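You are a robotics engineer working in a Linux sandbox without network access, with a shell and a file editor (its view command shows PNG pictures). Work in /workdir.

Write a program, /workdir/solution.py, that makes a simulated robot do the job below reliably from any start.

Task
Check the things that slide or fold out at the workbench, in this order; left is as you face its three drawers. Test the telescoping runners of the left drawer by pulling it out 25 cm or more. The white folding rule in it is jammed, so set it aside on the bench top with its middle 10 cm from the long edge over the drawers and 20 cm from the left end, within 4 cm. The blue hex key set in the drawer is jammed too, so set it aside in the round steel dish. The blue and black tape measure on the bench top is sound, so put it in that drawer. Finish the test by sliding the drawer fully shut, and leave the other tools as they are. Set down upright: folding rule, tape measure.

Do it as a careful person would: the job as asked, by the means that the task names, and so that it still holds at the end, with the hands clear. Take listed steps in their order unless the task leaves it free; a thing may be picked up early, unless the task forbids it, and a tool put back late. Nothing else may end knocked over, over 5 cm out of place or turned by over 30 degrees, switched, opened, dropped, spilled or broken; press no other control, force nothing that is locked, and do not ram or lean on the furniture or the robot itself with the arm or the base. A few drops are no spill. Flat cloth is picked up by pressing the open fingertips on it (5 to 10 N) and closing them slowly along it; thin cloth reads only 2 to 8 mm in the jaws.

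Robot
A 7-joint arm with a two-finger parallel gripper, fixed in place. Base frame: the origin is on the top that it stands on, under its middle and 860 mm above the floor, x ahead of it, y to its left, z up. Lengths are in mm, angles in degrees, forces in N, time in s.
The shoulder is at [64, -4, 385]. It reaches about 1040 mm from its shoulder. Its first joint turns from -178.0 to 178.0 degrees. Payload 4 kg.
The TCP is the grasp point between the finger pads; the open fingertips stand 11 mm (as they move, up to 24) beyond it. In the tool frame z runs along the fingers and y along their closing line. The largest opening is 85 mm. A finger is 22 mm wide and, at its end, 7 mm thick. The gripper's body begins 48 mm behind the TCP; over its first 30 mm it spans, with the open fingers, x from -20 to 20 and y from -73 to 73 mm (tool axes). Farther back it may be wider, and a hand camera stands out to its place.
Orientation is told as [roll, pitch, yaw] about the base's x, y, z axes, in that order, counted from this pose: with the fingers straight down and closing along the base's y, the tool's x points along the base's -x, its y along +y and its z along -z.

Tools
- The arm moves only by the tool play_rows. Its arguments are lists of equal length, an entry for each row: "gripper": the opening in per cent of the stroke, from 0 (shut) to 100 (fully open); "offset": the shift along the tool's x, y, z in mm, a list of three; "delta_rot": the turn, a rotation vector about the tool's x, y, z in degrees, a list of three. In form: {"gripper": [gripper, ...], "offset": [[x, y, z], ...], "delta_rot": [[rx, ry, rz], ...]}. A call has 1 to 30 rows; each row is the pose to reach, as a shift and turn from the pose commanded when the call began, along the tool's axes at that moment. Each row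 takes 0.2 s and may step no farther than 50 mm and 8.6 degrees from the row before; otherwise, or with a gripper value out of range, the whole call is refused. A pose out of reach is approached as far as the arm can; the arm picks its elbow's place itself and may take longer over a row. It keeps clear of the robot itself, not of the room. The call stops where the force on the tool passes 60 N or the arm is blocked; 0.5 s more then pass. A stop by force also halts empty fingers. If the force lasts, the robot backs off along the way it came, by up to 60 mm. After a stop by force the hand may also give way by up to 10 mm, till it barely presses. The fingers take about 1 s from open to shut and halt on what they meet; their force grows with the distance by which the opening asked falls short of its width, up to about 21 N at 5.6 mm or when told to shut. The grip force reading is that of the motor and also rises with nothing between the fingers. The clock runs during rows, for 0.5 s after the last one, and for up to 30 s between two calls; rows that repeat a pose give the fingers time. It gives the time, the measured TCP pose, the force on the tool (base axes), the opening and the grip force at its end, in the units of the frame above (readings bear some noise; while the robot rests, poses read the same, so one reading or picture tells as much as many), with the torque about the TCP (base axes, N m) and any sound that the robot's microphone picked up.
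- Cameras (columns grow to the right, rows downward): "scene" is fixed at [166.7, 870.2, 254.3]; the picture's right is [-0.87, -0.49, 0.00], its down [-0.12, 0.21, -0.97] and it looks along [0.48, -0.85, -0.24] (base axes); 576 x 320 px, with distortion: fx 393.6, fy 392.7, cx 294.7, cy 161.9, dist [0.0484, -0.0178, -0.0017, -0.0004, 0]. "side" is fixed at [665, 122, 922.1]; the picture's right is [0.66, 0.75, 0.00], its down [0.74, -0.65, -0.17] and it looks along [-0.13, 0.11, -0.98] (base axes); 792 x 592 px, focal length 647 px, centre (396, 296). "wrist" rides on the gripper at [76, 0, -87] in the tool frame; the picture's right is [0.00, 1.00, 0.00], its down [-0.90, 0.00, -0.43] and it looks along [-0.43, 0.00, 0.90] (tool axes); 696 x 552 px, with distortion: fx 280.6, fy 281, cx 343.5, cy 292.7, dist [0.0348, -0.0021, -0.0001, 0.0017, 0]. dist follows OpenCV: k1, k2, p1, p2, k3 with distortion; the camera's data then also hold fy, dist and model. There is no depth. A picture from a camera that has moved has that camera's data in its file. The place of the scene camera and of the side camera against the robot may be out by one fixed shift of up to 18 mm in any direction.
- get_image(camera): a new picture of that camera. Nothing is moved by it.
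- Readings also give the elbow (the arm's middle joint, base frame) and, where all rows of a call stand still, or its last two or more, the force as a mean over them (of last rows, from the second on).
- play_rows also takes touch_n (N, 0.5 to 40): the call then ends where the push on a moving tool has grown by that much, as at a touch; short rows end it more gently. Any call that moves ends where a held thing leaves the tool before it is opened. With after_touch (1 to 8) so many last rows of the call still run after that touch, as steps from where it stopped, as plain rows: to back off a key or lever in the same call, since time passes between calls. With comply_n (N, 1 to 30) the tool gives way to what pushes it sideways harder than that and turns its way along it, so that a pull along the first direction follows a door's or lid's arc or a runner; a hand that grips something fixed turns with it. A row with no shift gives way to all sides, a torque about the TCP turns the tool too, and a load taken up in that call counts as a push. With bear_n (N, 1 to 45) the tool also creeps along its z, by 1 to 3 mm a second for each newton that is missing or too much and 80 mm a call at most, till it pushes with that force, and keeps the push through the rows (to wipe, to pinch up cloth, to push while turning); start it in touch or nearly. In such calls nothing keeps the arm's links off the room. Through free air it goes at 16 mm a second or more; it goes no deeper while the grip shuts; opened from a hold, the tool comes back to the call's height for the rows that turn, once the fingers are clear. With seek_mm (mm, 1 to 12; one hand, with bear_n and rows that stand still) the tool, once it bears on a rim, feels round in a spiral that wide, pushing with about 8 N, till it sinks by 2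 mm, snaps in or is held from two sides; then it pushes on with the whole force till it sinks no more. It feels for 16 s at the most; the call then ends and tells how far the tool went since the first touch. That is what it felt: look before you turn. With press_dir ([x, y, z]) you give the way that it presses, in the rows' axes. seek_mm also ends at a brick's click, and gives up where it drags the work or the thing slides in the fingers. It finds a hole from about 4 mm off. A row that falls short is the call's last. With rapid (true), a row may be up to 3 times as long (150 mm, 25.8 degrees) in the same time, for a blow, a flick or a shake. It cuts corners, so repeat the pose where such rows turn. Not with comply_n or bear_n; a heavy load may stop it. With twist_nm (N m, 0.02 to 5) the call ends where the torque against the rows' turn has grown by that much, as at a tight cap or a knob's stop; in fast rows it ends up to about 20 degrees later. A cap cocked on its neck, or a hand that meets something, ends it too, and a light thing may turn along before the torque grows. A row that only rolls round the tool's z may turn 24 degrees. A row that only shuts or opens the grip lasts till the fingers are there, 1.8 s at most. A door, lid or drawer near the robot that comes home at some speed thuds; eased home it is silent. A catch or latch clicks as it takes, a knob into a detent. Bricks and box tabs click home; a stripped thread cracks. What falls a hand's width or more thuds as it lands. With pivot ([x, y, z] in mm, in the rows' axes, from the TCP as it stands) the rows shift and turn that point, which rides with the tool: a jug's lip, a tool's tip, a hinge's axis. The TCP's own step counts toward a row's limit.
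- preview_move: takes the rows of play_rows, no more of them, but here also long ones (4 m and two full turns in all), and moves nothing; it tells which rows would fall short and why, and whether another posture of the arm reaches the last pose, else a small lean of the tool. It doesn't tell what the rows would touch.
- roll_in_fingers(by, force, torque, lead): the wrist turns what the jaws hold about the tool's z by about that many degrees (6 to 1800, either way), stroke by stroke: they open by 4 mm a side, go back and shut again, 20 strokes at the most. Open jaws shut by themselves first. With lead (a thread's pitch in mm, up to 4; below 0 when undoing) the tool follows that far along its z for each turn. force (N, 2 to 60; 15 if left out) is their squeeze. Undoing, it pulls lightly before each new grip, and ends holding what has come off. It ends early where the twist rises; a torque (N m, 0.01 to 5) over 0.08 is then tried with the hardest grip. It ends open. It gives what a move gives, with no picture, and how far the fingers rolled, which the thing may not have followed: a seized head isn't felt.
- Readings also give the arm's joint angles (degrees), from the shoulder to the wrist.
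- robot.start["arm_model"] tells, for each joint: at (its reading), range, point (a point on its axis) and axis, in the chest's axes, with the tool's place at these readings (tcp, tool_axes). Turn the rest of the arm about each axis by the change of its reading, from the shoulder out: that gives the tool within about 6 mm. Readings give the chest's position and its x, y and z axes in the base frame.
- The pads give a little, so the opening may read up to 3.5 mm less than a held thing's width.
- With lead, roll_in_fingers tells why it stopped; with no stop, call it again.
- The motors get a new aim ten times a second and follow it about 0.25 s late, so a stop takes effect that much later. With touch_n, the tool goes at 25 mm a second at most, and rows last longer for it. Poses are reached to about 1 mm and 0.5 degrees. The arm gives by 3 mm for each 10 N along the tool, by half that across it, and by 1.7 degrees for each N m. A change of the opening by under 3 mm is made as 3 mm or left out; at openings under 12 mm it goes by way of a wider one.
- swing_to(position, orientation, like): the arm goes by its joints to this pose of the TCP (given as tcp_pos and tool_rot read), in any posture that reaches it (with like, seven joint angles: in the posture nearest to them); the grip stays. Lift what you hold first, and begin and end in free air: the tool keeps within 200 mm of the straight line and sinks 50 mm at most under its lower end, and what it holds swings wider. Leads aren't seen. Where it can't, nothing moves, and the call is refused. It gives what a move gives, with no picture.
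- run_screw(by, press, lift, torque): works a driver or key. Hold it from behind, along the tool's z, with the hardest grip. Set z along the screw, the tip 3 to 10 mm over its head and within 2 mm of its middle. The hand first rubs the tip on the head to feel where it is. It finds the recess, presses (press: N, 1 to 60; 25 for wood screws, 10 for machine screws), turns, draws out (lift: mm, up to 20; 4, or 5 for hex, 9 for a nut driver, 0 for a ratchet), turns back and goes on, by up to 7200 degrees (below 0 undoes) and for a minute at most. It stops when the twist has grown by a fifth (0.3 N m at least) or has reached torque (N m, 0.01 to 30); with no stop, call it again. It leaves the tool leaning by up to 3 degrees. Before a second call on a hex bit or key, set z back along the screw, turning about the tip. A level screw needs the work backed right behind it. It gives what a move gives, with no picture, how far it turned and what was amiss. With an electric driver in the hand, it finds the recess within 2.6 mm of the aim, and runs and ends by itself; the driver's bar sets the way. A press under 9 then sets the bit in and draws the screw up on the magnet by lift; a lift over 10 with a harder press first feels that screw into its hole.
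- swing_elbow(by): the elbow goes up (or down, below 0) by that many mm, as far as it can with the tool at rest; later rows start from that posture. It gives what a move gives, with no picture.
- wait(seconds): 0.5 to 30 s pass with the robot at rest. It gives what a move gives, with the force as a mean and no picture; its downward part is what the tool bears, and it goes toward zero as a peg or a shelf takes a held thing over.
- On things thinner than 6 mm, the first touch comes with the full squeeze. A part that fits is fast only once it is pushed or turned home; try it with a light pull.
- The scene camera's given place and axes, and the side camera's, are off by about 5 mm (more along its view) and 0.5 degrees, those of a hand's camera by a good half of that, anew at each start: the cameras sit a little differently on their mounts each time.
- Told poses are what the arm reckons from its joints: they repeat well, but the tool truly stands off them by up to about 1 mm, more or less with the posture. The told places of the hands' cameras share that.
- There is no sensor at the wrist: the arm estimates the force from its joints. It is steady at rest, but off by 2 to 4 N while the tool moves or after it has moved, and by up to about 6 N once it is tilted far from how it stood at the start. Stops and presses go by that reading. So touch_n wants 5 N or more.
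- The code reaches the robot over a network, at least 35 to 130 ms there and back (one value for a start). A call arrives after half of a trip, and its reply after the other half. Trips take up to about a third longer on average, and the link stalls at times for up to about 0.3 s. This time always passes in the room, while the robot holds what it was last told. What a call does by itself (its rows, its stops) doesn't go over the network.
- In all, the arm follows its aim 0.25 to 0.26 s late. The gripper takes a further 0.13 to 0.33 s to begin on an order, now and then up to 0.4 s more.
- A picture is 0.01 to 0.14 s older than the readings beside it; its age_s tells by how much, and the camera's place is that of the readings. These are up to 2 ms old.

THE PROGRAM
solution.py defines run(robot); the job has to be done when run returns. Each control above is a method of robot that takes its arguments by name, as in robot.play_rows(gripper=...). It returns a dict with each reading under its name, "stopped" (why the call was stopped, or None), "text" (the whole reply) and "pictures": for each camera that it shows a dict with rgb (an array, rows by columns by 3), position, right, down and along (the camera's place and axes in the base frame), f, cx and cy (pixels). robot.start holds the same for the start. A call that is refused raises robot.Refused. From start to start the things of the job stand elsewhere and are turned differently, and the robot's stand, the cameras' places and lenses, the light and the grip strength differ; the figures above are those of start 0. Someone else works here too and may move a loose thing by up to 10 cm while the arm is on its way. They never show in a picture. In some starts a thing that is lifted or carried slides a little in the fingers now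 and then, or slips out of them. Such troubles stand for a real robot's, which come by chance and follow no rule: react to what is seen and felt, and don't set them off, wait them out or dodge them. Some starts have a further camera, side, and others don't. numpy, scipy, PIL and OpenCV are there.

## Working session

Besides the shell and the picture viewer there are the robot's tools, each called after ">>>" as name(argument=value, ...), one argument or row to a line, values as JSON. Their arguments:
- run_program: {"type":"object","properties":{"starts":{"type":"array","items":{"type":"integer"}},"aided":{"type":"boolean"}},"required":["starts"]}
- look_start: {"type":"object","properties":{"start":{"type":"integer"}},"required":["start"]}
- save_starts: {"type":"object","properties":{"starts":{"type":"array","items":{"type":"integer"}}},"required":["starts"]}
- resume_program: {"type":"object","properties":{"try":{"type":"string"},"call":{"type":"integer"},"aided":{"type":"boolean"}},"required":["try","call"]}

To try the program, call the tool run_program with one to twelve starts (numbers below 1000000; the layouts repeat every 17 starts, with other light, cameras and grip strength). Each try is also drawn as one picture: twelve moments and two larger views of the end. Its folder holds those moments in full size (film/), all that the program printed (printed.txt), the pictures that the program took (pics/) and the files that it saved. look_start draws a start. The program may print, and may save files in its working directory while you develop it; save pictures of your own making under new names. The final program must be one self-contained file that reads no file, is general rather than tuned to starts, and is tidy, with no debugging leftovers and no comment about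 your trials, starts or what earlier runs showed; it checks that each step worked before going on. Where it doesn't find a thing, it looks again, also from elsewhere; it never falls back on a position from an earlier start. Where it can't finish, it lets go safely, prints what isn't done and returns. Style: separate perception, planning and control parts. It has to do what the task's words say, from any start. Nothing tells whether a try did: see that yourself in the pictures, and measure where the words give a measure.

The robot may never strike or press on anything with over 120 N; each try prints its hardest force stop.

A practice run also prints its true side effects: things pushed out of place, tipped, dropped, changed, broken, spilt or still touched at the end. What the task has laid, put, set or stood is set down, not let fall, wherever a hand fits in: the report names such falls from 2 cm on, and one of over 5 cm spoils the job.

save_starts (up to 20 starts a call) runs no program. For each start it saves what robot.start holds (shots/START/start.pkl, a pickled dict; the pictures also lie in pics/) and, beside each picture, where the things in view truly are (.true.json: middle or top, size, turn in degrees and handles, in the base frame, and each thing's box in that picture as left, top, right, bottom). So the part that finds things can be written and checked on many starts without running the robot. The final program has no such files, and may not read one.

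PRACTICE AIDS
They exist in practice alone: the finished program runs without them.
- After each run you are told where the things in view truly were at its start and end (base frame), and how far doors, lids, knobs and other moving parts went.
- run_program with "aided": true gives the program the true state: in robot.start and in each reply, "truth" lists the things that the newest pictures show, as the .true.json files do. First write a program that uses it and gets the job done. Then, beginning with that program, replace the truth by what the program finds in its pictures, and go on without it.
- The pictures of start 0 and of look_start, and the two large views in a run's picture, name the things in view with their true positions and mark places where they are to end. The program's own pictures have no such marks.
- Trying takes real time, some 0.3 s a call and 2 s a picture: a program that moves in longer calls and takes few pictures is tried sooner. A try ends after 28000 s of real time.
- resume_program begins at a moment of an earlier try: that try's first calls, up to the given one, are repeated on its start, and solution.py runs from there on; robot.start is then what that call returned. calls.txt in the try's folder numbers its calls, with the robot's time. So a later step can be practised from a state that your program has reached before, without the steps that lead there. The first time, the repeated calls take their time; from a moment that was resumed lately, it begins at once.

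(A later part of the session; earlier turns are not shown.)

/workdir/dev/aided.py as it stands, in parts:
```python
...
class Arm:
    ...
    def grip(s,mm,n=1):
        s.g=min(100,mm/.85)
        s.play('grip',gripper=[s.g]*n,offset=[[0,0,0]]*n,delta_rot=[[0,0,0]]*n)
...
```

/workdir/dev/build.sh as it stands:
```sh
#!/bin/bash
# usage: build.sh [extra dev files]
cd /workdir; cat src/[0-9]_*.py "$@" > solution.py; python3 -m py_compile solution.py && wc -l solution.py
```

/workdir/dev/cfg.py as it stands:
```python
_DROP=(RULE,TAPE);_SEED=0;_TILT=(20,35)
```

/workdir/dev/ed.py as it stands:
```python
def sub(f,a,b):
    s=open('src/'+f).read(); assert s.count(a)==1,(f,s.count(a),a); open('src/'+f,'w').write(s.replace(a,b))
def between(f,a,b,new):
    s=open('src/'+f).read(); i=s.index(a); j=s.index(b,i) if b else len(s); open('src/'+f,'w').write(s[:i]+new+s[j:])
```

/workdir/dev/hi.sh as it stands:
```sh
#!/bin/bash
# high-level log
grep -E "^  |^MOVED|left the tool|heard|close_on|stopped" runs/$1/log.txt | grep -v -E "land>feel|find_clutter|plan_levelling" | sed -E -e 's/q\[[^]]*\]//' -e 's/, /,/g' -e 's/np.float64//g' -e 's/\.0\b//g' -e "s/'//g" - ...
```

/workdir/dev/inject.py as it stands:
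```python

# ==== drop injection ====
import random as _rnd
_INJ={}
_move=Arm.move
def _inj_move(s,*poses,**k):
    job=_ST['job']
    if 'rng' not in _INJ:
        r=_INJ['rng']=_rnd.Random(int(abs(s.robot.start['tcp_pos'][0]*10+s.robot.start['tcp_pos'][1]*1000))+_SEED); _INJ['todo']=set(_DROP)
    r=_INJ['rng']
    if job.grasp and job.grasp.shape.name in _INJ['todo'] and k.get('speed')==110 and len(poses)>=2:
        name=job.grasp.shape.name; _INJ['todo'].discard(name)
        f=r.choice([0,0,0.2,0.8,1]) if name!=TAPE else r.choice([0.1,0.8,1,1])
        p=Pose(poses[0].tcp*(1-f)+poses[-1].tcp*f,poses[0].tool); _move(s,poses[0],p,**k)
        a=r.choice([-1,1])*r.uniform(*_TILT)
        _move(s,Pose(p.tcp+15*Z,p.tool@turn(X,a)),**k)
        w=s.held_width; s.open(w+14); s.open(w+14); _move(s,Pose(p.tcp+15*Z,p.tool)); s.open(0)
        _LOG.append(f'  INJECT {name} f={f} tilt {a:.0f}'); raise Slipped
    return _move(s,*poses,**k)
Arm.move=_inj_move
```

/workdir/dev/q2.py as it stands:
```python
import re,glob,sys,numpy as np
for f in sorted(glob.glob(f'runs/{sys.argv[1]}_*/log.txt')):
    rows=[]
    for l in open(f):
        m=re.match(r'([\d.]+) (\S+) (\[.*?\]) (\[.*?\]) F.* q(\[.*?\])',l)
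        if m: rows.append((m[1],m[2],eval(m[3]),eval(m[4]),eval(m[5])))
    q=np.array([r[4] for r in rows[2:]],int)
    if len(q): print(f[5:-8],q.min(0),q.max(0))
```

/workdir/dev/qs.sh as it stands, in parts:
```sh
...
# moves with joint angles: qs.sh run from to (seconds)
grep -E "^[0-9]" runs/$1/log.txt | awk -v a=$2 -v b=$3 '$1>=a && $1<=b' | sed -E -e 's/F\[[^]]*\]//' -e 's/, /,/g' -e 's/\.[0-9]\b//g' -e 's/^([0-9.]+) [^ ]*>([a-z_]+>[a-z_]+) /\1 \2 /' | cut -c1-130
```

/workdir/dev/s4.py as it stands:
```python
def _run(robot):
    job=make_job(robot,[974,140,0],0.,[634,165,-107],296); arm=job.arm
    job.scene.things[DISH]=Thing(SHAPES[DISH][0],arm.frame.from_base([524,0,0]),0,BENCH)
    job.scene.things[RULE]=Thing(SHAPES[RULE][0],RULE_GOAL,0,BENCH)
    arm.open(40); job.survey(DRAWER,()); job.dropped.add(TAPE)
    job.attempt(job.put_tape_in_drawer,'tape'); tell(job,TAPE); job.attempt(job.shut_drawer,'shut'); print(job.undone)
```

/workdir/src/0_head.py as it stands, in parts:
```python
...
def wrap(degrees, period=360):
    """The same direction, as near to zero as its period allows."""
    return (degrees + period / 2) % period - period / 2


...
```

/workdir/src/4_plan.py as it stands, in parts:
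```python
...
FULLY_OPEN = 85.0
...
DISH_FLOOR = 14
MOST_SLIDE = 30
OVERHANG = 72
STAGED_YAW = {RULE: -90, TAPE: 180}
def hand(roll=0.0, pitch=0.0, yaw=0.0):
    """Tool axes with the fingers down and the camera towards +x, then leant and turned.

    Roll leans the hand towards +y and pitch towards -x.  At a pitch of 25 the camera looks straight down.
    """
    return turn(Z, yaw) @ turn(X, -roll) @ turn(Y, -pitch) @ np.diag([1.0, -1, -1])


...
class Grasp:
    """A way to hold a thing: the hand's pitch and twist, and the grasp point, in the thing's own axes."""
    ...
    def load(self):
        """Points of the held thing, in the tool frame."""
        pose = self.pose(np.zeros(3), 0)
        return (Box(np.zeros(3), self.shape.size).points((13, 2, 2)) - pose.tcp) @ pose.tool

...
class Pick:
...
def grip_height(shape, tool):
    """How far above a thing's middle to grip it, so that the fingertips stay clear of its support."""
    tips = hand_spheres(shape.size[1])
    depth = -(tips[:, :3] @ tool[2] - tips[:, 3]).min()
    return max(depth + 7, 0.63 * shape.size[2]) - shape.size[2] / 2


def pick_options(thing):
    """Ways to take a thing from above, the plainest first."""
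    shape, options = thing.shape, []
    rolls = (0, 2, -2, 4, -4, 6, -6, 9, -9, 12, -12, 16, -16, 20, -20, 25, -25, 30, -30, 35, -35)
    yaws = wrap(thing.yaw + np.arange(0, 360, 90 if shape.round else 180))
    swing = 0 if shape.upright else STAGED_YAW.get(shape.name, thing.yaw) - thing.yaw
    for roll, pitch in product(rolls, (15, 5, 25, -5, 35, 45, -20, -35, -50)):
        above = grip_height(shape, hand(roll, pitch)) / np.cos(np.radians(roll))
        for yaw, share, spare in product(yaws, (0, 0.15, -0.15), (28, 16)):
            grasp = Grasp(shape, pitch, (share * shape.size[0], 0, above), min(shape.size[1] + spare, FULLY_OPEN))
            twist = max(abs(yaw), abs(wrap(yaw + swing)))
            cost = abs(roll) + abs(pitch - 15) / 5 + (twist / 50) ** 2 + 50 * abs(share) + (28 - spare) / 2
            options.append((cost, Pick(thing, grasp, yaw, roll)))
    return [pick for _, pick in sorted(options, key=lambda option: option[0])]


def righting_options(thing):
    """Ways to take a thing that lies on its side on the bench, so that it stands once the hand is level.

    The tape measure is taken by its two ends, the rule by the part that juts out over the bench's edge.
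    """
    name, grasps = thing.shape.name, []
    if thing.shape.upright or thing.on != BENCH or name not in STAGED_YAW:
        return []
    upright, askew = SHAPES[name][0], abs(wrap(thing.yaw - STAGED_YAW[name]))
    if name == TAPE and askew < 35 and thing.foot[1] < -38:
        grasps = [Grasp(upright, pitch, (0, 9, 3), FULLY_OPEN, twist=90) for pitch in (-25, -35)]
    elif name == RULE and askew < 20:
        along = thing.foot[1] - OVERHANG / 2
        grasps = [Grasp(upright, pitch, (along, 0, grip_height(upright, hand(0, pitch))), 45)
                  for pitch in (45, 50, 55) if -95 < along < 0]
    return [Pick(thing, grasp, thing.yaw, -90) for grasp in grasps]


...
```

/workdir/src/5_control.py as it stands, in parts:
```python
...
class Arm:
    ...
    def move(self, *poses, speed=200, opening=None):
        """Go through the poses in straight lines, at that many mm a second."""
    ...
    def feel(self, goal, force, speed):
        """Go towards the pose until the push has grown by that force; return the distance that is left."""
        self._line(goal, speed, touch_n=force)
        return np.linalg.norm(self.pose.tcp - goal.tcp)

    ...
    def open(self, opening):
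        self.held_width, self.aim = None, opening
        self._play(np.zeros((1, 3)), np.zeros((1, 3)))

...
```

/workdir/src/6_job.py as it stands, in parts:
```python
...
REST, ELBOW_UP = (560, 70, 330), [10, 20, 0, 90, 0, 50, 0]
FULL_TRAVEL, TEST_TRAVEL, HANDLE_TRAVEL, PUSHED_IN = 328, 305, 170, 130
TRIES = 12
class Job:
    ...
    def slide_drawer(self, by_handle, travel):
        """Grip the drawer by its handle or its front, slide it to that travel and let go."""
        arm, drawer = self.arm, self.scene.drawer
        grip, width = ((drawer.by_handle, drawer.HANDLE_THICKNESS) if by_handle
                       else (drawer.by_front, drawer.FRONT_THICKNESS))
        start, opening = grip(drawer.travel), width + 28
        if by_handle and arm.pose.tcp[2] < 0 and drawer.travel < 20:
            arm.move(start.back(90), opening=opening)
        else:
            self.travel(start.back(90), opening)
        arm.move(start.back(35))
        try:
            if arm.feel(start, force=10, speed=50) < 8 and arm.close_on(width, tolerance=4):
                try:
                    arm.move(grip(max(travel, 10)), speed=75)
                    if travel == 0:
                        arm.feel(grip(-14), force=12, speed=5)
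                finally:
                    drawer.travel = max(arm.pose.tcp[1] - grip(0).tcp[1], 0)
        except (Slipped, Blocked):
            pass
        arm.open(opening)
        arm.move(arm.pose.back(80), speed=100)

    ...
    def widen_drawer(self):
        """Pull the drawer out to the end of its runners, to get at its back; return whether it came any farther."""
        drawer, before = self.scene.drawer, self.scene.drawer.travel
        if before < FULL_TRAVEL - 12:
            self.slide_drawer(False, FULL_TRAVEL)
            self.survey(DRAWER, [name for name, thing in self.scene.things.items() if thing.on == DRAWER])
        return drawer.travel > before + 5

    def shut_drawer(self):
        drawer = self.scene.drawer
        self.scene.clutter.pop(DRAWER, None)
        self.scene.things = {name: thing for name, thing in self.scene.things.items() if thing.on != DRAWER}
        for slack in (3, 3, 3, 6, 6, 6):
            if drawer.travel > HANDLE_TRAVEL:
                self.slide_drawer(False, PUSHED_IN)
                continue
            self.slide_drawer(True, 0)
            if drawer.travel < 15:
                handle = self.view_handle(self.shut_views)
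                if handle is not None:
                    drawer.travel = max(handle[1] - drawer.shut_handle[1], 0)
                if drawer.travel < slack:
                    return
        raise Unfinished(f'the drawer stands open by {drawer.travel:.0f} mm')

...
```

```bash
cd /workdir; cat > /tmp/e.py <<'E'
import sys; sys.path.insert(0,'dev')
from ed import *
between('4_plan.py',"def pick_options(thing):","def righting_options(",'''def pick_options(thing):
    """Ways to take a thing from above, the plainest first."""
    shape, options = thing.shape, []
    length, width, height = shape.size
    rolls = (0, 2, -2, 4, -4, 6, -6, 9, -9, 12, -12, 16, -16, 20, -20, 25, -25, 30, -30, 35, -35)
    rolls = [roll for roll in rolls if width * abs(np.sin(np.radians(roll))) < height - TIP_GAP - 3]
    yaws = wrap(thing.yaw + np.arange(0, 360, 90 if shape.round else 180))
    swing = 0 if shape.upright else STAGED_YAW.get(shape.name, thing.yaw) - thing.yaw
    for roll, pitch in product(rolls, (15, 5, 25, -5, 35, 45, -20, -35, -50)):
        above = grip_height(shape, hand(roll, pitch)) / np.cos(np.radians(roll))
        for yaw, share, spare in product(yaws, (0, 0.15, -0.15), (28, 16)):
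            grasp = Grasp(shape, pitch, (share * length, 0, above), min(width + spare, FULLY_OPEN))
            twist = max(abs(yaw), abs(wrap(yaw + swing)))
            cost = abs(roll) + abs(pitch - 15) / 5 + (twist / 50) ** 2 + 50 * abs(share) + (28 - spare) / 2
            options.append((cost, Pick(thing, grasp, yaw, roll)))
    return [pick for _, pick in sorted(options, key=lambda option: option[0])]


''')
sub('4_plan.py',"max(depth + 7,","max(depth + TIP_GAP,")
sub('4_plan.py',"MOST_SLIDE = 30\n","TIP_GAP, MOST_SLIDE = 7, 30\n")
sub('6_job.py',"FULL_TRAVEL, TEST_TRAVEL, HANDLE_TRAVEL, PUSHED_IN = 328, 305, 170, 130","PAST_SHUT, PUSHED_IN, HANDLE_TRAVEL, TEST_TRAVEL, PAST_OPEN = -14, 130, 170, 305, 345")
sub('6_job.py','''                    arm.move(grip(max(travel, 10)), speed=75)
                    if travel == 0:
                        arm.feel(grip(-14), force=12, speed=5)
''','''                    arm.move(grip(np.clip(travel, 10, TEST_TRAVEL)), speed=75)
                    if travel in (PAST_SHUT, PAST_OPEN):
                        arm.feel(grip(travel), force=12, speed=5)
''')
sub('6_job.py',"slide it to that travel and let go.","slide it to that travel or to its stop, and let go.")
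sub('6_job.py','''        if before < FULL_TRAVEL - 12:
            self.slide_drawer(False, FULL_TRAVEL)''','''        if before < TEST_TRAVEL + 10:
            self.slide_drawer(False, PAST_OPEN)''')
sub('6_job.py',"self.slide_drawer(True, 0)","self.slide_drawer(True, PAST_SHUT)")
E
python3 /tmp/e.py; python3 dev/sum.py 009 | grep rolls | sed 's/.*rolls//' | tr '\n' ' '; dev/build.sh dev/hooks.py dev/scen.py dev/s4.py
```

```text
 -4,0,0 THUD  -6,0,0   -4,0,0   -4,0,0 THUD  -4,0,0 THUD  -4,0,0   -2,0,0 THUD  -4,0,0 THUD  -6,0,0 THUD  -4,0,0,0,0,0,0,0,0,0   -4,0,0 THUD  -4,0 THUD 1367 solution.py
```

>>> resume_program(
  try="018_start21",
  call=124,
  aided=true,
)

```text
start 21: the program ran to its end; ended at 374 s after 120 calls; force stops 0; side effects: none; picture: runs/026_start21/film.png
truly, at the start (base frame, mm): left bench drawer middle [630.0, -66.0, -130.0], slid to 0.0 (shut 0.0, open 330.0); steel parts dish middle [520.0, 0.0, 21.0], turned 180.0 degrees; tape measure middle [680.0, -80.0, 33.0], turned 180.0 degrees; marking pencil middle [481.0, -300.0, 4.0], turned 176.0 degrees; drill chuck middle [519.0, -442.0, 165.0], turned to 0.0 degrees (shut 0.0, open 360.0); drill direction switch middle [617.0, -424.0, 140.0], slid to 0.0 (shut 0.0, open 8.0); short perch rail middle [260.0, -185.0, 19.0], turned -179.0 degrees; drill trigger middle [588.0, -432.0, 121.0], slid to -0.0 (shut 0.0, open 8.0); cordless drill middle [604.0, -430.0, 96.0], turned -172.0 degrees; perch foot with nails middle [760.0, -280.0, 34.0], turned -90.0 degrees; sanding block middle [270.0, -335.0, 15.0], turned 174.0 degrees
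truly, at the end (base frame, mm): left bench drawer middle [630.0, -66.0, -130.0], slid to 0.0 (shut 0.0, open 330.0); folding rule middle [768.0, 38.0, 17.0], turned -180.0 degrees; hex key set middle [518.0, -1.0, 28.0], turned -180.0 degrees; steel parts dish middle [520.0, 0.0, 21.0], turned 180.0 degrees; tape measure middle [523.0, -57.0, -128.0], turned 90.0 degrees; pliers middle [719.0, -73.0, -153.0], turned 180.0 degrees
truly, parts that move: left bench drawer slides from 0 (shut) to 330 (open) mm: 0 at the start, 0 to 330 on the way, 0 at the end; drill chuck turns from 0 (shut) to 360 (open) degrees: 0 at the start, 0 to 0 on the way, 0 at the end; drill direction switch slides from 0 (shut) to 8 (open) mm: 0 at the start, 0 to 0 on the way, 0 at the end; drill trigger slides from 0 (shut) to 8 (open) mm: -0 at the start, -0 to -0 on the way, -0 at the end; right nail slides from 0 (shut) to 24 (open) mm: 0 at the start, 0 to 0 on the way, 0 at the end; left nail slides from 0 (shut) to 24 (open) mm: 0 at the start, 0 to 0 on the way, 0 at the end; middle bench drawer slides from 0 (shut) to 330 (open) mm: 0 at the start, 0 to 0 on the way, 0 at the end
tape measure ([523.0, 273.0, -128.0], 90.0, 1)
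{}
slips 1 pics 19 []
```

```bash
cd /workdir; dev/hi.sh 026_start21 7; grep -c SHORT runs/026_start21/log.txt; python3 dev/q2.py 026
```

```text
215.8 close_on>open [523.5,415.5,-48.5] [-0.1,15.4,-180] F[1.2,2.6,-1] op 18   
226.7 slide_drawer>feel [523.6,450.2,-48.6] [0.4,14.7,179.9] F[0.5,-0.9,0.9] op 18  stopped in row 14 TOUCH
  tape measure on drawer up=False [592,149,-144] yaw 0 score 0.72 true ([586,154,-145],145,90) ERR 8
  tape measure on drawer up=False [589,152,-144] yaw 0 score 1.08 true ([586,154,-145],145,90) ERR 4
  tape_yaw -34.32814528557407
  plan_pick None
  plan_pick {roll: 12,yaw: -34,pitch: 45,off: [-10,0,18],op: (84)}
  tape measure on drawer up=False [588,149,-144] yaw 0 score 1.12 true ([586,154,-145],145,90) ERR 5
249.3 close_on>open [582.8,161.2,-125.1] [17.1,43.6,157.5] F[2.2,-1.6,2.7] op 70.1   
  plan_goal ([-580,-46,0],(-110))
254.2 follow>move [580.2,204.7,52.3] [-0.2,45.1,145.9] F[0.2,-1.4,0.5] op 41.5  stopped in row 8: the held thing left the tool; the commande
  tape measure on drawer up=False [591,192,-144] yaw 0 score 1.16 true ([587,194,-145],158,90) ERR 4
  tape measure on drawer up=False [590,191,-144] yaw 0 score 1.17 true ([587,194,-145],158,90) ERR 4
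  tape_yaw -22.045161829783638
  plan_pick None
  plan_pick {roll: 0,yaw: 68,pitch: -5,off: [0,0,9],op: 85}
  tape measure on drawer up=False [591,196,-144] yaw 0 score 0.96 true ([587,194,-145],158,90) ERR 4
273.1 close_on>open [590.2,191.4,-133.7] [-0.1,-4.7,-112.4] F[-0.1,1,2.2] op 72   
  plan_goal ([-580,-46,0],(-90))
  tape measure on bench up=False [397,95,16] yaw 0 score 0.76 true ([395,93,16],-1,90) ERR 3
  tape_yaw -179.9452682963268
  plan_pick {roll: -90,yaw: -180,pitch: -25,off: [0,9,3],op: 85}
310.1 close_on>open [397.8,97.5,24.4] [-0.2,64.9,89.8] F[1.5,0.1,1.5] op 72   
  plan_goal ([-452,133,-159],np.int64(-90))
  tape measure on drawer up=True [524,276,-126] yaw 89 score 0.72 true ([523,273,-128],90,1) ERR 3
340.7 close_on>open [523.6,449.7,-49] [-0.2,15.1,179.9] F[-0.1,0.1,-0.7] op 18   
355.3 close_on>open [603.9,300.6,-105.8] [49.8,32.5,-147.4] F[2.1,-2.5,3.8] op 10.1   
363.6 slide_drawer>feel [603.6,169.2,-106.4] [56.4,29.1,-143.4] F[1.3,-1.5,1.3] op 9.6  stopped in row 27 TOUCH
  find_handle [634,167.4,-106.9]
0
026_start21 [ -16   19  -27   34  -75  -15 -120] [ 93 117  66 133  41  95  24]
```

```bash
cd /workdir; python3 - <<'E'
import json,glob
for s in range(17):
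    hx=None
    for f in glob.glob(f'shots/{s}/**/*.true.json',recursive=True):
        d=json.load(open(f)); d=d if isinstance(d,list) else d.get('things',d)
        for t in d:
            if t['name']=='steel parts dish': hx=t['centre'][0]+110
    print(s,hx,end='; ')
E
echo "_DROP=(RULE,KEYS,TAPE);_SEED=5;_TILT=(15,35)" > dev/cfg.py; dev/build.sh dev/hooks.py dev/inject.py dev/cfg.py
```

```text
0 630.0; 1 630.0; 2 580.0; 3 680.0; 4 630.0; 5 630.0; 6 630.0; 7 630.0; 8 630.0; 9 630.0; 10 630.0; 11 630.0; 12 630.0; 13 630.0; 14 580.0; 15 630.0; 16 580.0; 1373 solution.py
```

>>> run_program(
  starts=[37,54,36,48,34,35],
  aided=true,
)

```text
start 37: the program ran to its end; ended at 344 s after 223 calls; force stops 0; side effects: hex key set was dropped, not set down; tape was dropped, not set down; tape measure was let fall 24 cm into its place; picture: runs/027_start37/film.png
truly, at the start (base frame, mm): left bench drawer middle [680.0, -66.0, -130.0], slid to 0.0 (shut 0.0, open 330.0); steel parts dish middle [570.0, 0.0, 21.0], turned 180.0 degrees; tape measure middle [730.0, -80.0, 33.0], turned 180.0 degrees; short perch rail middle [310.0, -185.0, 19.0], turned -179.0 degrees
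truly, at the end (base frame, mm): left bench drawer middle [680.0, -66.0, -130.0], slid to -0.0 (shut 0.0, open 330.0); folding rule middle [820.0, 39.0, 17.0], turned -180.0 degrees; steel parts dish middle [570.0, 0.0, 21.0], turned 180.0 degrees; tape measure middle [611.0, -16.0, -128.0], turned -180.0 degrees
truly, parts that move: left bench drawer slides from 0 (shut) to 330 (open) mm: 0 at the start, 0 to 330 on the way, -0 at the end; right nail slides from 0 (shut) to 24 (open) mm: 0 at the start, 0 to 0 on the way, 0 at the end; left nail slides from 0 (shut) to 24 (open) mm: 0 at the start, 0 to 0 on the way, 0 at the end; middle bench drawer slides from 0 (shut) to 330 (open) mm: 0 at the start, 0 to 0 on the way, 0 at the end
Not done: putting the hex key set in the dish (there is no room to grip the hex key set).
slips 0 pics 35 []

start 54: the program ran to its end; ended at 925 s after 676 calls; force stops 0; side effects: tape tipped; folding rule tipped; folding rule was dropped, not set down; tape was dropped, not set down; hex key set was dropped, not set down; picture: runs/027_start54/film.png
truly, at the start (base frame, mm): left bench drawer middle [680.0, -66.0, -130.0], slid to 0.0 (shut 0.0, open 330.0); workbench top [220.0, -245.0, 0.0], turned 180.0 degrees; steel parts dish middle [570.0, 0.0, 21.0], turned 180.0 degrees; tape measure middle [730.0, -80.0, 33.0], turned 180.0 degrees
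truly, at the end (base frame, mm): left bench drawer middle [680.0, -66.0, -130.0], slid to -0.0 (shut 0.0, open 330.0); workbench top [220.0, -245.0, 0.0], turned 180.0 degrees; hex key set middle [568.0, -1.0, 32.0], turned -180.0 degrees; steel parts dish middle [570.0, 0.0, 21.0], turned -180.0 degrees; tape measure middle [439.0, 93.0, 16.0], turned 179.0 degrees
truly, parts that move: left bench drawer slides from 0 (shut) to 330 (open) mm: 0 at the start, 0 to 330 on the way, -0 at the end; right nail slides from 0 (shut) to 24 (open) mm: 0 at the start, 0 to 0 on the way, 0 at the end; left nail slides from 0 (shut) to 24 (open) mm: 0 at the start, 0 to 0 on the way, 0 at the end; drill direction switch slides from 0 (shut) to 8 (open) mm: 0 at the start, 0 to 0 on the way, 0 at the end; drill chuck turns from 0 (shut) to 360 (open) degrees: 0 at the start, 0 to 0 on the way, 0 at the end; drill trigger slides from 0 (shut) to 8 (open) mm: -0 at the start, -0 to -0 on the way, -0 at the end; middle bench drawer slides from 0 (shut) to 330 (open) mm: 0 at the start, 0 to 0 on the way, 0 at the end
Not done: setting the folding rule aside (there is no room to grip the folding rule).
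Not done: putting the tape measure in the drawer (the tape measure did not stay in the fingers or in its place).
slips 0 pics 172 ['MOVED wing nut [370.0, -430.0, 10.0] -> [310.0, -450.0, 10.0] -140.0 0', 'MOVED wing nut [310.0, -450.0, 10.0] -> [370.0, -430.0, 10.0] 180.0 0', 'MOVED wing nut [370.0, -430.0, 10.0] -> [310.0, -450.0, 10.0] -140.0 0', 'MOVED wing nut [310.0, -450.0, 10.0] -> [370.0, -430.0, 10.0] 180.0 0', 'MOVED wing nut [370.0, -430.0, 10.0] -> [310.0, -450.0, 10.0] -140.0 0', 'MOVED wing nut [310.0, -450.0, 10.0] -> [370.0, -430.0, 10.0] 180.0 0', 'MOVED wing nut [370.0, -430.0, 10.0] -> [310.0, -450.0, 10.0] -140.0 0', 'MOVED wing nut [310.0, -450.0, 10.0] -> [370.0, -430.0, 10.0] 180.0 0', 'MOVED wing nut [370.0, -430.0, 10.0] -> [310.0, -450.0, 10.0] -140.0 0', 'MOVED wing nut [310.0, -450.0, 10.0] -> [370.0, -430.0, 10.0] 180.0 0', 'MOVED wing nut [370.0, -430.0, 10.0] -> [310.0, -450.0, 10.0] -140.0 0', 'MOVED wing nut [310.0, -450.0, 10.0] -> [370.0, -430.0, 10.0] 180.0 0', 'MOVED wing nut [370.0, -430.0, 10.0] -> [310.0, -450.0, 10.0] -140.0 0', 'MOVED wing nut [310.0, -450.0, 10.0] -> [370.0, -430.0, 10.0] 180.0 0', 'MOVED wing nut [370.0, -430.0, 10.0] -> [310.0, -450.0, 10.0] -140.0 0', 'MOVED wing nut [310.0, -450.0, 10.0] -> [370.0, -430.0, 10.0] 180.0 0', 'MOVED wing nut [370.0, -430.0, 10.0] -> [310.0, -450.0, 10.0] -140.0 0', 'MOVED wing nut [310.0, -450.0, 10.0] -> [370.0, -430.0, 10.0] 180.0 0', 'MOVED wing nut [370.0, -430.0, 10.0] -> [310.0, -450.0, 10.0] -140.0 0']

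start 36: the program ran to its end; ended at 781 s after 521 calls; force stops 0; side effects: folding rule tipped; folding rule was dropped, not set down; picture: runs/027_start36/film.png
truly, at the start (base frame, mm): left bench drawer middle [580.0, -66.0, -130.0], slid to 0.0 (shut 0.0, open 330.0); steel parts dish middle [470.0, 0.0, 21.0], turned 180.0 degrees; tape measure middle [630.0, -80.0, 33.0], turned 180.0 degrees
truly, at the end (base frame, mm): left bench drawer middle [580.0, -66.0, -130.0], slid to -0.0 (shut 0.0, open 330.0); steel parts dish middle [470.0, 0.0, 21.0], turned 180.0 degrees; tape measure middle [489.0, -76.0, -128.0], turned -180.0 degrees
truly, parts that move: left bench drawer slides from 0 (shut) to 330 (open) mm: 0 at the start, 0 to 330 on the way, -0 at the end; right nail slides from 0 (shut) to 24 (open) mm: 0 at the start, 0 to 0 on the way, 0 at the end; left nail slides from 0 (shut) to 24 (open) mm: 0 at the start, 0 to 0 on the way, 0 at the end; right screw slides from 0 (shut) to 28 (open) mm: 0 at the start, 0 to 0 on the way, 0 at the end; left screw slides from 0 (shut) to 28 (open) mm: 0 at the start, 0 to 0 on the way, 0 at the end; drill chuck turns from 0 (shut) to 360 (open) degrees: 0 at the start, 0 to 0 on the way, 0 at the end; middle bench drawer slides from 0 (shut) to 330 (open) mm: 0 at the start, 0 to 0 on the way, 0 at the end
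Not done: setting the folding rule aside (there is no room to grip the folding rule).
Not done: putting the hex key set in the dish (the hex key set did not stay in the fingers or in its place).
slips 0 pics 95 []

start 48: the program ran to its end; ended at 393 s after 260 calls; force stops 0; side effects: tape was dropped, not set down; tape measure was let fall 24 cm into its place; picture: runs/027_start48/film.png
truly, at the start (base frame, mm): left bench drawer middle [580.0, -66.0, -130.0], slid to 0.0 (shut 0.0, open 330.0); steel parts dish middle [470.0, 0.0, 21.0], turned 180.0 degrees; tape measure middle [630.0, -80.0, 33.0], turned 180.0 degrees
truly, at the end (base frame, mm): left bench drawer middle [580.0, -66.0, -130.0], slid to 0.0 (shut 0.0, open 330.0); folding rule middle [721.0, 35.0, 17.0], turned -180.0 degrees; hex key set middle [471.0, -6.0, 32.0], turned -180.0 degrees; steel parts dish middle [470.0, 0.0, 21.0], turned 180.0 degrees; tape measure middle [509.0, -18.0, -128.0], turned 180.0 degrees
truly, parts that move: left bench drawer slides from 0 (shut) to 330 (open) mm: 0 at the start, 0 to 297.1 on the way, 0 at the end; right nail slides from 0 (shut) to 24 (open) mm: 0 at the start, 0 to 0 on the way, 0 at the end; left nail slides from 0 (shut) to 24 (open) mm: 0 at the start, 0 to 0 on the way, 0 at the end; right screw slides from 0 (shut) to 28 (open) mm: 0 at the start, 0 to 0 on the way, 0 at the end; left screw slides from 0 (shut) to 28 (open) mm: 0 at the start, 0 to 0 on the way, 0 at the end; drill chuck turns from 0 (shut) to 360 (open) degrees: 0 at the start, 0 to 0 on the way, 0 at the end; drill trigger slides from 0 (shut) to 8 (open) mm: -0 at the start, -0 to -0 on the way, -0 at the end; middle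 bench drawer slides from 0 (shut) to 330 (open) mm: 0 at the start, 0 to 0 on the way, 0 at the end
slips 0 pics 44 []

start 34: the program ran to its end; ended at 366 s after 236 calls; force stops 0; side effects: none; picture: runs/027_start34/film.png
truly, at the start (base frame, mm): left bench drawer middle [630.0, -66.0, -130.0], slid to 0.0 (shut 0.0, open 330.0); workbench top [170.0, -245.0, 0.0], turned 180.0 degrees; steel parts dish middle [520.0, 0.0, 21.0], turned 180.0 degrees; tape measure middle [680.0, -80.0, 33.0], turned 180.0 degrees
truly, at the end (base frame, mm): left bench drawer middle [630.0, -66.0, -130.0], slid to 0.0 (shut 0.0, open 330.0); folding rule middle [770.0, 38.0, 17.0], turned 180.0 degrees; workbench top [170.0, -245.0, 0.0], turned 180.0 degrees; hex key set middle [518.0, 2.0, 28.0], turned 179.0 degrees; steel parts dish middle [520.0, 0.0, 21.0], turned 180.0 degrees; tape measure middle [540.0, -37.0, -128.0], turned 180.0 degrees
truly, parts that move: left bench drawer slides from 0 (shut) to 330 (open) mm: 0 at the start, 0 to 296.5 on the way, 0 at the end; right nail slides from 0 (shut) to 24 (open) mm: 0 at the start, 0 to 0 on the way, 0 at the end; left nail slides from 0 (shut) to 24 (open) mm: 0 at the start, 0 to 0 on the way, 0 at the end; right screw slides from 0 (shut) to 28 (open) mm: 0 at the start, 0 to 0 on the way, 0 at the end; drill chuck turns from 0 (shut) to 360 (open) degrees: 0 at the start, 0 to 0 on the way, 0 at the end; drill trigger slides from 0 (shut) to 8 (open) mm: -0 at the start, -0 to -0 on the way, -0 at the end; middle bench drawer slides from 0 (shut) to 330 (open) mm: 0 at the start, 0 to 0 on the way, 0 at the end
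slips 1 pics 38 []

start 35: the program ran to its end; ended at 397 s after 251 calls; force stops 0; side effects: none; picture: runs/027_start35/film.png
truly, at the start (base frame, mm): left bench drawer middle [630.0, -66.0, -130.0], slid to 0.0 (shut 0.0, open 330.0); steel parts dish middle [520.0, 0.0, 21.0], turned 180.0 degrees; tape measure middle [680.0, -80.0, 33.0], turned 180.0 degrees
truly, at the end (base frame, mm): left bench drawer middle [630.0, -66.0, -130.0], slid to 0.0 (shut 0.0, open 330.0); folding rule middle [773.0, 40.0, 17.0], turned -180.0 degrees; steel parts dish middle [520.0, 0.0, 21.0], turned 180.0 degrees; tape measure middle [562.0, -56.0, -128.0], turned -179.0 degrees
truly, parts that move: left bench drawer slides from 0 (shut) to 330 (open) mm: 0 at the start, 0 to 330 on the way, 0 at the end; right nail slides from 0 (shut) to 24 (open) mm: 0 at the start, 0 to 0 on the way, 0 at the end; left nail slides from 0 (shut) to 24 (open) mm: 0 at the start, 0 to 0 on the way, 0 at the end; right screw slides from 0 (shut) to 28 (open) mm: 0 at the start, 0 to 0 on the way, 0 at the end; drill chuck turns from 0 (shut) to 360 (open) degrees: 0 at the start, 0 to 0 on the way, 0 at the end; drill trigger slides from 0 (shut) to 8 (open) mm: -0 at the start, -0 to -0 on the way, -0 at the end; middle bench drawer slides from 0 (shut) to 330 (open) mm: 0 at the start, 0 to 0 on the way, 0 at the end
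Not done: putting the hex key set in the dish (there is no room to grip the hex key set).
slips 1 pics 41 []
```

```bash
cd /workdir; python3 dev/sum.py 027 | cut -c1-150; python3 dev/q2.py 027
```

```text
027_start34 stee 0.85/3 tape 0.78/2 fold 0.86/3 hex 0.83/5 rolls -6,0,0,0,0,0,0 
     INJECT folding rule f=0.2 tilt 29 -> true ([703, 301, -144], -175, 0) ERR 2 [4.
     SLIP 166.5 bring>carry>travel>follow>_inj_move>move [502.1, 330.9, -20.4] -> true ([503, 329, -147], 179, 0) ERR 4 [0.6
     INJECT tape measure f=0.1 tilt 31 -> true ([638, -17, 33], -142, 1) ERR 2 [0.6s
027_start35 stee 0.83/6 tape 0.89/4 fold 0.67/6 hex 0.83/9 rolls -6,0,0,0,0,0,0 THUD
     INJECT folding rule f=1 tilt -34 -> true ([770, 25, 17], 174, 0) ERR 3 [3.9s]
     SLIP 169.0 bring>carry>travel>follow>_inj_move>move [501.2, 334.2, -35.0] -> true ([504, 334, -147], -177, 0) ERR 2 [0.
     INJECT tape measure f=0.1 tilt 29 -> true ([694, -11, 33], 137, 1) ERR 4 [0.8s]
027_start36 stee 0.81/5 tape 0.83/6 fold 0.82/6 hex 0.86/7 rolls -6,0,0,0,0,0,0,0,0,0,0,0,0,0,0,0,0,0,0,0,0,0,0,0,0,0,0 
     INJECT folding rule f=0 tilt 24 -> true ([636, 371, -152], -175, 90) ERR 4 [1
     INJECT tape measure f=0.1 tilt -23 -> true ([599, -60, 33], 177, 1) ERR 4 [0.8s]
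027_start37 stee 0.89/2 tape 0.90/3 fold 0.84/6 hex 0.71/4 rolls -6,0,0,0,0 
     INJECT folding rule f=0.8 tilt -33 -> true ([803, 77, 17], 178, 0) ERR 2 [3.9s]
     INJECT hex key set f=0 tilt -18 -> true ([558, 396, -143], -179, 90) ERR 2 [0
     find_thing hex key set NONE true ([558, 424, -143.0], -179, 90) [0.5s]
     INJECT tape measure f=1 tilt -25 -> true ([594, 302, -128], 168, 1) ERR 2 [0.4
027_start48 stee 0.85/2 tape 0.75/2 fold 0.68/80 hex 0.79/3 rolls -4,0,0,0,0,0,-35,0,0 THUD
     INJECT folding rule f=0.8 tilt 32 -> true ([703, 108, 17], -168, 0) ERR 2 [3.8s
     INJECT hex key set f=0 tilt 30 -> true ([443, 385, -143], 178, 90) ERR 2 [0.
     SHORT 228.3 bring>carry>travel>follow>_inj_move>move [457.9, 383.1, 79.5] [-0.1, 14.9, 177.9]
     SHORT 231.1 bring>carry>travel>unwind>_inj_move>move [456.1, 383.5, 266.7] [-0.1, 15.0, 178.5]
     INJECT tape measure f=1 tilt 33 -> true ([544, 308, -128], -141, 1) ERR 1 [0.
027_start54 stee 0.86/4 tape 0.60/29 fold 0.63/6 hex 0.75/3 rolls -6,0,0,0,0,0,0,0,0,0,0,0,0,0,0,0,0,0,0,0,0,0,0,0,0,0,0 
     INJECT folding rule f=0 tilt 33 -> true ([736, 388, -152], -178, 90) ERR 1 [1
     INJECT hex key set f=0.2 tilt 33 -> true ([551, 314, -143], -168, 90) ERR 2 [1
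     INJECT tape measure f=1 tilt 27 -> true ([578, 281, -145], -142, 90) ERR 11 [
     tape_yaw -141.80306028366567 [0.0s]
     tape_yaw 128.34466431346425 [0.0s]
     tape_yaw -140.82170591041677 [0.0s]
     find_thing tape measure NONE true ([436, 95, 16.0], 180, 90) [0.1s]
     find_thing tape measure NONE true ([436, 95, 16.0], 180, 90) [0.8s]
     find_thing tape measure NONE true ([436, 95, 16.0], 180, 90) [0.7s]
     find_thing tape measure NONE true ([436, 95, 16.0], 180, 90) [0.8s]
     find_thing tape measure NONE true ([436, 95, 16.0], 180, 90) [0.4s]
     find_thing tape measure NONE true ([436, 95, 16.0], 180, 90) [0.8s]
     find_thing tape measure NONE true ([436, 95, 16.0], 180, 90) [0.8s]
     find_thing tape measure NONE true ([436, 95, 16.0], 180, 90) [0.4s]
     find_thing tape measure NONE true ([436, 95, 16.0], 180, 90) [0.8s]
     find_thing tape measure NONE true ([436, 95, 16.0], 180, 90) [0.1s]
     find_thing tape measure NONE true ([436, 95, 16.0], 180, 90) [0.8s]
     find_thing tape measure NONE true ([436, 95, 16.0], 180, 90) [0.8s]
     find_thing tape measure NONE true ([436, 95, 16.0], 180, 90) [0.1s]
     find_thing tape measure NONE true ([436, 95, 16.0], 180, 90) [0.9s]
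     find_thing tape measure NONE true ([436, 95, 16.0], 180, 90) [0.8s]
     find_thing tape measure NONE true ([436, 95, 16.0], 180, 90) [0.8s]
     find_thing tape measure NONE true ([436, 95, 16.0], 180, 90) [0.5s]
     find_thing tape measure NONE true ([436, 95, 16.0], 180, 90) [0.8s]
     find_thing tape measure NONE true ([436, 95, 16.0], 180, 90) [0.7s]
     find_thing tape measure NONE true ([436, 95, 16.0], 180, 90) [0.5s]
     find_thing tape measure NONE true ([436, 95, 16.0], 180, 90) [0.8s]
     find_thing tape measure NONE true ([436, 95, 16.0], 180, 90) [0.1s]
     find_thing tape measure NONE true ([436, 95, 16.0], 180, 90) [0.8s]
     find_thing tape measure NONE true ([436, 95, 16.0], 180, 90) [0.8s]
     find_thing tape measure NONE true ([436, 95, 16.0], 180, 90) [0.8s]
     find_thing tape measure NONE true ([436, 95, 16.0], 180, 90) [0.4s]
     find_thing tape measure NONE true ([436, 95, 16.0], 180, 90) [0.8s]
     find_thing tape measure NONE true ([436, 95, 16.0], 180, 90) [0.8s]
     find_thing tape measure NONE true ([436, 95, 16.0], 180, 90) [0.4s]
     find_thing tape measure NONE true ([436, 95, 16.0], 180, 90) [0.8s]
     find_thing tape measure NONE true ([436, 95, 16.0], 180, 90) [0.1s]
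     find_thing tape measure NONE true ([436, 95, 16.0], 180, 90) [0.7s]
     find_thing tape measure NONE true ([436, 95, 16.0], 180, 90) [0.8s]
     find_thing tape measure NONE true ([436, 95, 16.0], 180, 90) [0.8s]
     find_thing tape measure NONE true ([436, 95, 16.0], 180, 90) [0.4s]
     find_thing tape measure NONE true ([436, 95, 16.0], 180, 90) [0.8s]
     find_thing tape measure NONE true ([436, 95, 16.0], 180, 90) [0.8s]
     find_thing tape measure NONE true ([436, 95, 16.0], 180, 90) [0.4s]
     find_thing tape measure NONE true ([436, 95, 16.0], 180, 90) [0.8s]
     find_thing tape measure NONE true ([436, 95, 16.0], 180, 90) [0.1s]
     find_thing tape measure NONE true ([436, 95, 16.0], 180, 90) [0.1s]
     find_thing tape measure NONE true ([436, 95, 16.0], 180, 90) [0.7s]
     find_thing tape measure NONE true ([436, 95, 16.0], 180, 90) [0.8s]
     find_thing tape measure NONE true ([436, 95, 16.0], 180, 90) [0.7s]
     find_thing tape measure NONE true ([436, 95, 16.0], 180, 90) [0.1s]
     find_thing tape measure NONE true ([436, 95, 16.0], 180, 90) [0.7s]
     find_thing tape measure NONE true ([436, 95, 16.0], 180, 90) [0.7s]
     find_thing tape measure NONE true ([436, 95, 16.0], 180, 90) [0.7s]
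     find_thing tape measure NONE true ([436, 95, 16.0], 180, 90) [0.1s]
     find_thing tape measure NONE true ([436, 95, 16.0], 180, 90) [0.6s]
     find_thing tape measure NONE true ([436, 95, 16.0], 180, 90) [0.7s]
     find_thing tape measure NONE true ([436, 95, 16.0], 180, 90) [0.7s]
     find_thing tape measure NONE true ([436, 95, 16.0], 180, 90) [0.1s]
     find_thing tape measure NONE true ([436, 95, 16.0], 180, 90) [0.9s]
     find_thing tape measure NONE true ([436, 95, 16.0], 180, 90) [0.9s]
     find_thing tape measure NONE true ([436, 95, 16.0], 180, 90) [0.9s]
     find_thing tape measure NONE true ([436, 95, 16.0], 180, 90) [0.1s]
     find_thing tape measure NONE true ([436, 95, 16.0], 180, 90) [0.8s]
     find_thing tape measure NONE true ([436, 95, 16.0], 180, 90) [0.8s]
     find_thing tape measure NONE true ([436, 95, 16.0], 180, 90) [0.9s]
     find_thing tape measure NONE true ([438, 93, 16.0], 179, 90) [0.1s]
     find_thing tape measure NONE true ([438, 93, 16.0], 179, 90) [0.1s]
     find_thing tape measure NONE true ([438, 93, 16.0], 179, 90) [0.8s]
     find_thing tape measure NONE true ([438, 93, 16.0], 179, 90) [0.8s]
     find_thing tape measure NONE true ([438, 93, 16.0], 179, 90) [0.8s]
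     find_thing tape measure NONE true ([438, 93, 16.0], 179, 90) [0.1s]
027_start34 [ -48   14  -61   47  -22  -15 -119] [ 96 114  65 129 110  70   8]
027_start35 [-43  19 -49  44  12 -14 -97] [ 83 106  44 129  50  69  13]
027_start36 [-30  12 -32  60 -64 -27 -99] [106 119  76 130  44  70  47]
027_start37 [-21  24 -20  16   8  -2 -91] [ 84 110  53 121  44  79  -5]
027_start48 [ -30   11  -50   60  -21 -103 -176] [100 110 121 130  96  68  18]
027_start54 [ -55   14  -63   25  -24  -26 -137] [ 87 113  59 137 114  72  90]
```

```bash
cd /workdir; dev/hi.sh 027_start35 | sed -n '/169/,$p' | head -48 | cut -c1-125
```

```text
169 _inj_move>move [501.2,334.2,-35] [-0.3,15.5,178.5] F[1.6,-0.5,-0.3] op 0  stopped in row 5: the held thing left the tool;
  steel dish on bench up=True [525,2,21] yaw 0 score 0.94 true ([520,0,21],180,0) ERR 5
  hex key set on drawer up=True [505,336,-147] yaw 3 score 0.83 true ([504,334,-147],-177,0) ERR 2
  hex key set on drawer up=True [504,336,-147] yaw 3 score 0.84 true ([504,334,-147],-177,0) ERR 2
  plan_pick None
  plan_pick {roll: 0,yaw: 3,pitch: 15,off: [0,0,17],op: (65)}
  hex key set on drawer up=True [508,336,-147] yaw 3 score 0.84 true ([504,334,-147],-177,0) ERR 5
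194.2 close_on>open [505,334.9,-129.5] [0.3,15.3,-176.1] F[2.2,0.6,-2.7] op 0   
  steel dish on bench up=True [525,2,21] yaw 0 score 0.94 true ([520,0,21],180,0) ERR 5
  hex key set on drawer up=True [578,381,-147] yaw 1 score 0.85 true ([573,378,-147],-177,0) ERR 6
  hex key set on drawer up=True [582,380,-147] yaw 3 score 0.84 true ([573,378,-147],-177,0) ERR 9
  plan_pick None
  plan_pick None
220.4 close_on>open [521.6,417.3,-52.7] [-0.3,15,-179.9] F[2.2,3.5,-0.3] op 18   
230.9 slide_drawer>feel [521.6,449.7,-52.5] [0.4,14.9,-179.9] F[2.6,2,-1.1] op 18  stopped in row 13 TOUCH
  hex key set on drawer up=True [577,414,-147] yaw 5 score 0.91 true ([573,410,-147],-177,0) ERR 6
  steel dish on bench up=True [524,1,21] yaw 0 score 0.94 true ([520,0,21],180,0) ERR 4
  hex key set on drawer up=True [573,413,-147] yaw 6 score 0.84 true ([573,410,-147],-177,0) ERR 3
  plan_pick None
  plan_pick None
  tape measure on bench up=True [683,-78,33] yaw 1 score 0.91 true ([680,-80,33],180,1) ERR 3
  plan_pick None
  plan_pick {roll: 0,yaw: 1,pitch: 15,off: [0,0,9],op: (65)}
  tape measure on bench up=True [682,-78,33] yaw -1 score 0.89 true ([680,-80,33],180,1) ERR 3
269.7 close_on>open [682.9,-78.6,41.9] [0,15.1,-179.1] F[0.7,0.8,-1.2] op 32   
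  plan_goal ([-412,134,-161],(0))
  INJECT tape measure f=0.1 tilt 29
  tape measure on bench up=True [696,-7,33] yaw -42 score 0.95 true ([694,-11,33],137,1) ERR 4
  tape measure on bench up=True [697,-9,33] yaw -45 score 0.90 true ([694,-11,33],137,1) ERR 3
  plan_pick None
  plan_pick {roll: 0,yaw: -45,pitch: 15,off: [0,0,9],op: (65)}
  tape measure on bench up=True [698,-11,33] yaw -44 score 0.94 true ([694,-11,33],137,1) ERR 4
300.9 close_on>open [696.9,-9.1,41.8] [0.1,15,135.5] F[2.4,0.4,-0.5] op 32   
  plan_goal ([-412,134,-161],(0))
  tape measure on drawer up=True [565,275,-128] yaw 1 score 0.96 true ([562,274,-128],-179,1) ERR 3
  folding rule on bench up=True [775,41,17] yaw 0 score 0.75 true ([773,40,17],-180,0) ERR 3
  steel dish on bench up=True [524,1,21] yaw 0 score 0.95 true ([520,0,21],180,0) ERR 5
  hex key set on drawer up=True [572,412,-147] yaw 3 score 0.84 true ([573,410,-147],-177,0) ERR 2
  plan_pick None
  plan_pick None
  tape measure on drawer up=True [565,275,-128] yaw 1 score 0.96 true ([562,274,-128],-179,1) ERR 3
354.3 close_on>open [521.3,449.4,-50.9] [-0.1,14.9,-179.9] F[0.9,0.8,-1.6] op 18   
369.1 close_on>open [602.7,302.2,-106.5] [50.3,32.5,-146.5] F[1.6,-0.7,-0.2] op 9.5   
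378.1 slide_drawer>feel [602.7,168.5,-106.9] [56.4,29.1,-143.1] F[-4.8,16.5,1.7] op 9.5   [heard: thud]
381.8 slide_drawer>feel [602.7,168.3,-107] [56.1,29.7,-142.9] F[1.1,1.3,-1.4] op 9.5  stopped in row 14 TOUCH
  find_handle [633,167.5,-109.9]
```

```bash
cd /workdir; dev/hi.sh 027_start36 | grep -v "plan_pick None" | sed -n '16,34p' | cut -c1-125; python3 - <<'E'
import json,glob
for d in sorted(glob.glob('runs/0*_start*')):
    if int(d[5:8])<6 or int(d[5:8]) in(10,11,12,15,16,17,19,20,21,22,23,24,25,26): continue
    last={}
    for f in sorted(glob.glob(d+'/v*.json'),key=lambda s:int(''.join(c for c in s.split('/')[-1][1:4] if c.isdigit()))):
        j=json.load(open(f)); T={t['name']:t for t in j.get('truth',[])}
        for n in('folding rule','hex key set','tape measure','steel parts dish'):
            if n in T:
                t=T[n]; c=t['centre']
                if n in last:
                    p=last[n]; dd=((c[0]-p['centre'][0])**2+(c[1]-p['centre'][1])**2)**.5
                    if 15<dd<110 and abs(c[0]-p['centre'][0])>1 and abs(c[2]-p['centre'][2])<1.5 and abs((t['yaw']-p['yaw']+180)%360-180)<1.1: print(d[5:],n,p['centre'],c,t['yaw'],round(dd))
                last[n]=t
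E
```

```text
  folding rule on drawer up=False [632,371,-153] yaw 5 score 0.97 true ([636,371,-152],-175,90) ERR 4
  folding rule on drawer up=False [632,371,-153] yaw 4 score 0.82 true ([636,371,-152],-175,90) ERR 4
97.5 close_on>open [466.8,417.8,-51.4] [0.1,15,-179.9] F[0.7,-1.5,0.7] op 18.1   
107.7 slide_drawer>feel [466.9,449.8,-51.7] [0.2,15.3,-179.9] F[1.4,-1.8,1.2] op 18.1  stopped in row 11 TOUCH
  hex key set on drawer up=True [446,366,-148] yaw 2 score 0.97 true ([450,365,-147],180,0) ERR 4
  folding rule on drawer up=False [631,403,-153] yaw 5 score 0.98 true ([636,402,-152],-175,90) ERR 5
  folding rule on drawer up=False [632,404,-153] yaw 4 score 0.89 true ([636,402,-152],-175,90) ERR 5
  steel dish on bench up=True [466,2,21] yaw 0 score 0.86 true ([470,0,21],180,0) ERR 4
  hex key set on drawer up=True [448,366,-148] yaw 2 score 0.93 true ([450,365,-147],180,0) ERR 2
  plan_pick {roll: 0,yaw: 2,pitch: 15,off: [0,0,17],op: (65)}
  hex key set on drawer up=True [447,365,-148] yaw 3 score 0.88 true ([450,365,-147],180,0) ERR 3
141.7 take>feel [447.3,366.5,-126.1] [0.3,14.8,-177.5] F[0.1,-2.5,2] op 65.1  stopped in row 7 TOUCH
  steel dish on bench up=True [467,2,21] yaw 0 score 0.85 true ([470,0,21],180,0) ERR 4
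  hex key set on drawer up=True [448,366,-148] yaw 2 score 0.94 true ([450,365,-147],180,0) ERR 2
  plan_pick {roll: 0,yaw: 2,pitch: 15,off: [0,0,17],op: (65)}
  hex key set on drawer up=True [447,367,-148] yaw -3 score 0.87 true ([450,365,-147],180,0) ERR 4
164.4 take>feel [447,366.4,-126] [0.1,14.9,-177.5] F[-1,-1.3,1.5] op 65.1  stopped in row 6 TOUCH
  steel dish on bench up=True [466,2,21] yaw 0 score 0.87 true ([470,0,21],180,0) ERR 4
  hex key set on drawer up=True [448,366,-148] yaw 2 score 0.94 true ([450,365,-147],180,0) ERR 2
014_start28 tape measure [758.0, 115.0, 16.0] [806.0, 82.0, 16.0] 179.0 58
018_start32 folding rule [773.0, 54.0, 17.0] [771.0, 39.0, 17.0] 180.0 15
027_start35 hex key set [504.0, 334.0, -147.0] [573.0, 378.0, -147.0] -177.0 82
```

```bash
cd /workdir; grep -B3 -A3 -m1 "^141.7" runs/027_start36/log.txt | grep -v find_thing | cut -c1-330 | sed -E 's/^([0-9.]+) [^ ]*>([a-z_]+>[a-z_]+) /\1 \2 /'; for r in 027_start48 009_start31 018_start31; do grep "take>feel" runs/$r/log.txt | sed -n 2,3p | cut -c1-200| sed -E 's/^([0-9.]+) [^ ]*>([a-z_]+>[a-z_]+) /\1 \2 /'; done; grep find_handle runs/027_start36/log.txt | head -1; grep -c "take>feel.*stopped" runs/027_start36/log.txt
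```

```text
138.1 _inj_move>move [432.4, 364.5, -72.0] [-0.1, 14.9, -178.2] F[0.0, -2.3, 3.1] op 65.1 q[58.0, 70.0, 11.0, 98.0, 21.0, 4.0, -74.0]  
PIC v15 _keys_in_dish>bring>take>sight>look>look
141.7 take>feel [447.3, 366.5, -126.1] [0.3, 14.8, -177.5] F[0.1, -2.5, 2.0] op 65.1 q[57.0, 77.0, 11.0, 91.0, 21.0, 3.0, -73.0] stopped in row 7: the force on the tool changed by as much as was asked; the commanded pos 
142.4 take>open [447.1, 366.6, -126.1] [0.3, 14.8, -177.5] F[0.2, -2.3, 2.2] op 65.1 q[57.0, 77.0, 11.0, 91.0, 21.0, 4.0, -73.0]  
144.2 _inj_move>move [420.4, 366.1, -29.5] [0.3, 15.0, -177.5] F[-0.9, -2.0, 1.2] op 65.1 q[60.0, 64.0, 11.0, 101.0, 19.0, 7.0, -72.0]  
145.7 _inj_move>move [420.1, 364.5, 149.8] [0.3, 14.9, -177.5] F[-0.4, 0.4, 0.6] op 65.1 q[55.0, 41.0, 4.0, 104.0, 20.0, 28.0, -66.0]  
144.5 take>feel [699.7, 106.8, 33.0] [0.0, 14.8, -167.5] F[-0.5, 0.0, 0.2] op 45.2 q[-4.0, 66.0, -24.0, 78.0, 43.0, 30.0, -28.0]  
176.4 take>feel [447.4, 331.5, -126.1] [0.0, 14.7, -178.8] F[-0.8, 0.5, 4.3] op 65.2 q[57.0, 77.0, 15.0, 96.0, 56.0, -3.0, -110.0]  
111.7 take>feel [449.6, 331.5, -125.8] [-0.4, 14.9, -177.9] F[-1.9, 0.6, 5.1] op 65.1 q[52.0, 76.0, 8.0, 96.0, -48.0, -4.0, -1.0]  
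146.9 take>feel [630.8, -81.1, 42.3] [0.0, 15.1, -178.6] F[-0.8, 0.4, 1.4] op 65.1 q[-6.0, 56.0, 7.0, 96.0, -32.0, 15.0, 40.0]  
102.7 take>feel [637.4, 319.1, -125.6] [-0.3, 15.0, 176.6] F[0.2, 2.2, 2.3] op 45.1 q[30.0, 84.0, -6.0, 63.0, 35.0, 25.0, -64.0]  
143.0 take>feel [452.1, 332.3, -127.1] [-0.2, 15.0, -177.7] F[0.9, 1.0, 0.7] op 65.1 q[52.0, 77.0, 9.0, 96.0, -44.0, -4.0, -4.0]  
  find_handle [577.2, 166.5, -109.6] [0.3s]
23
```

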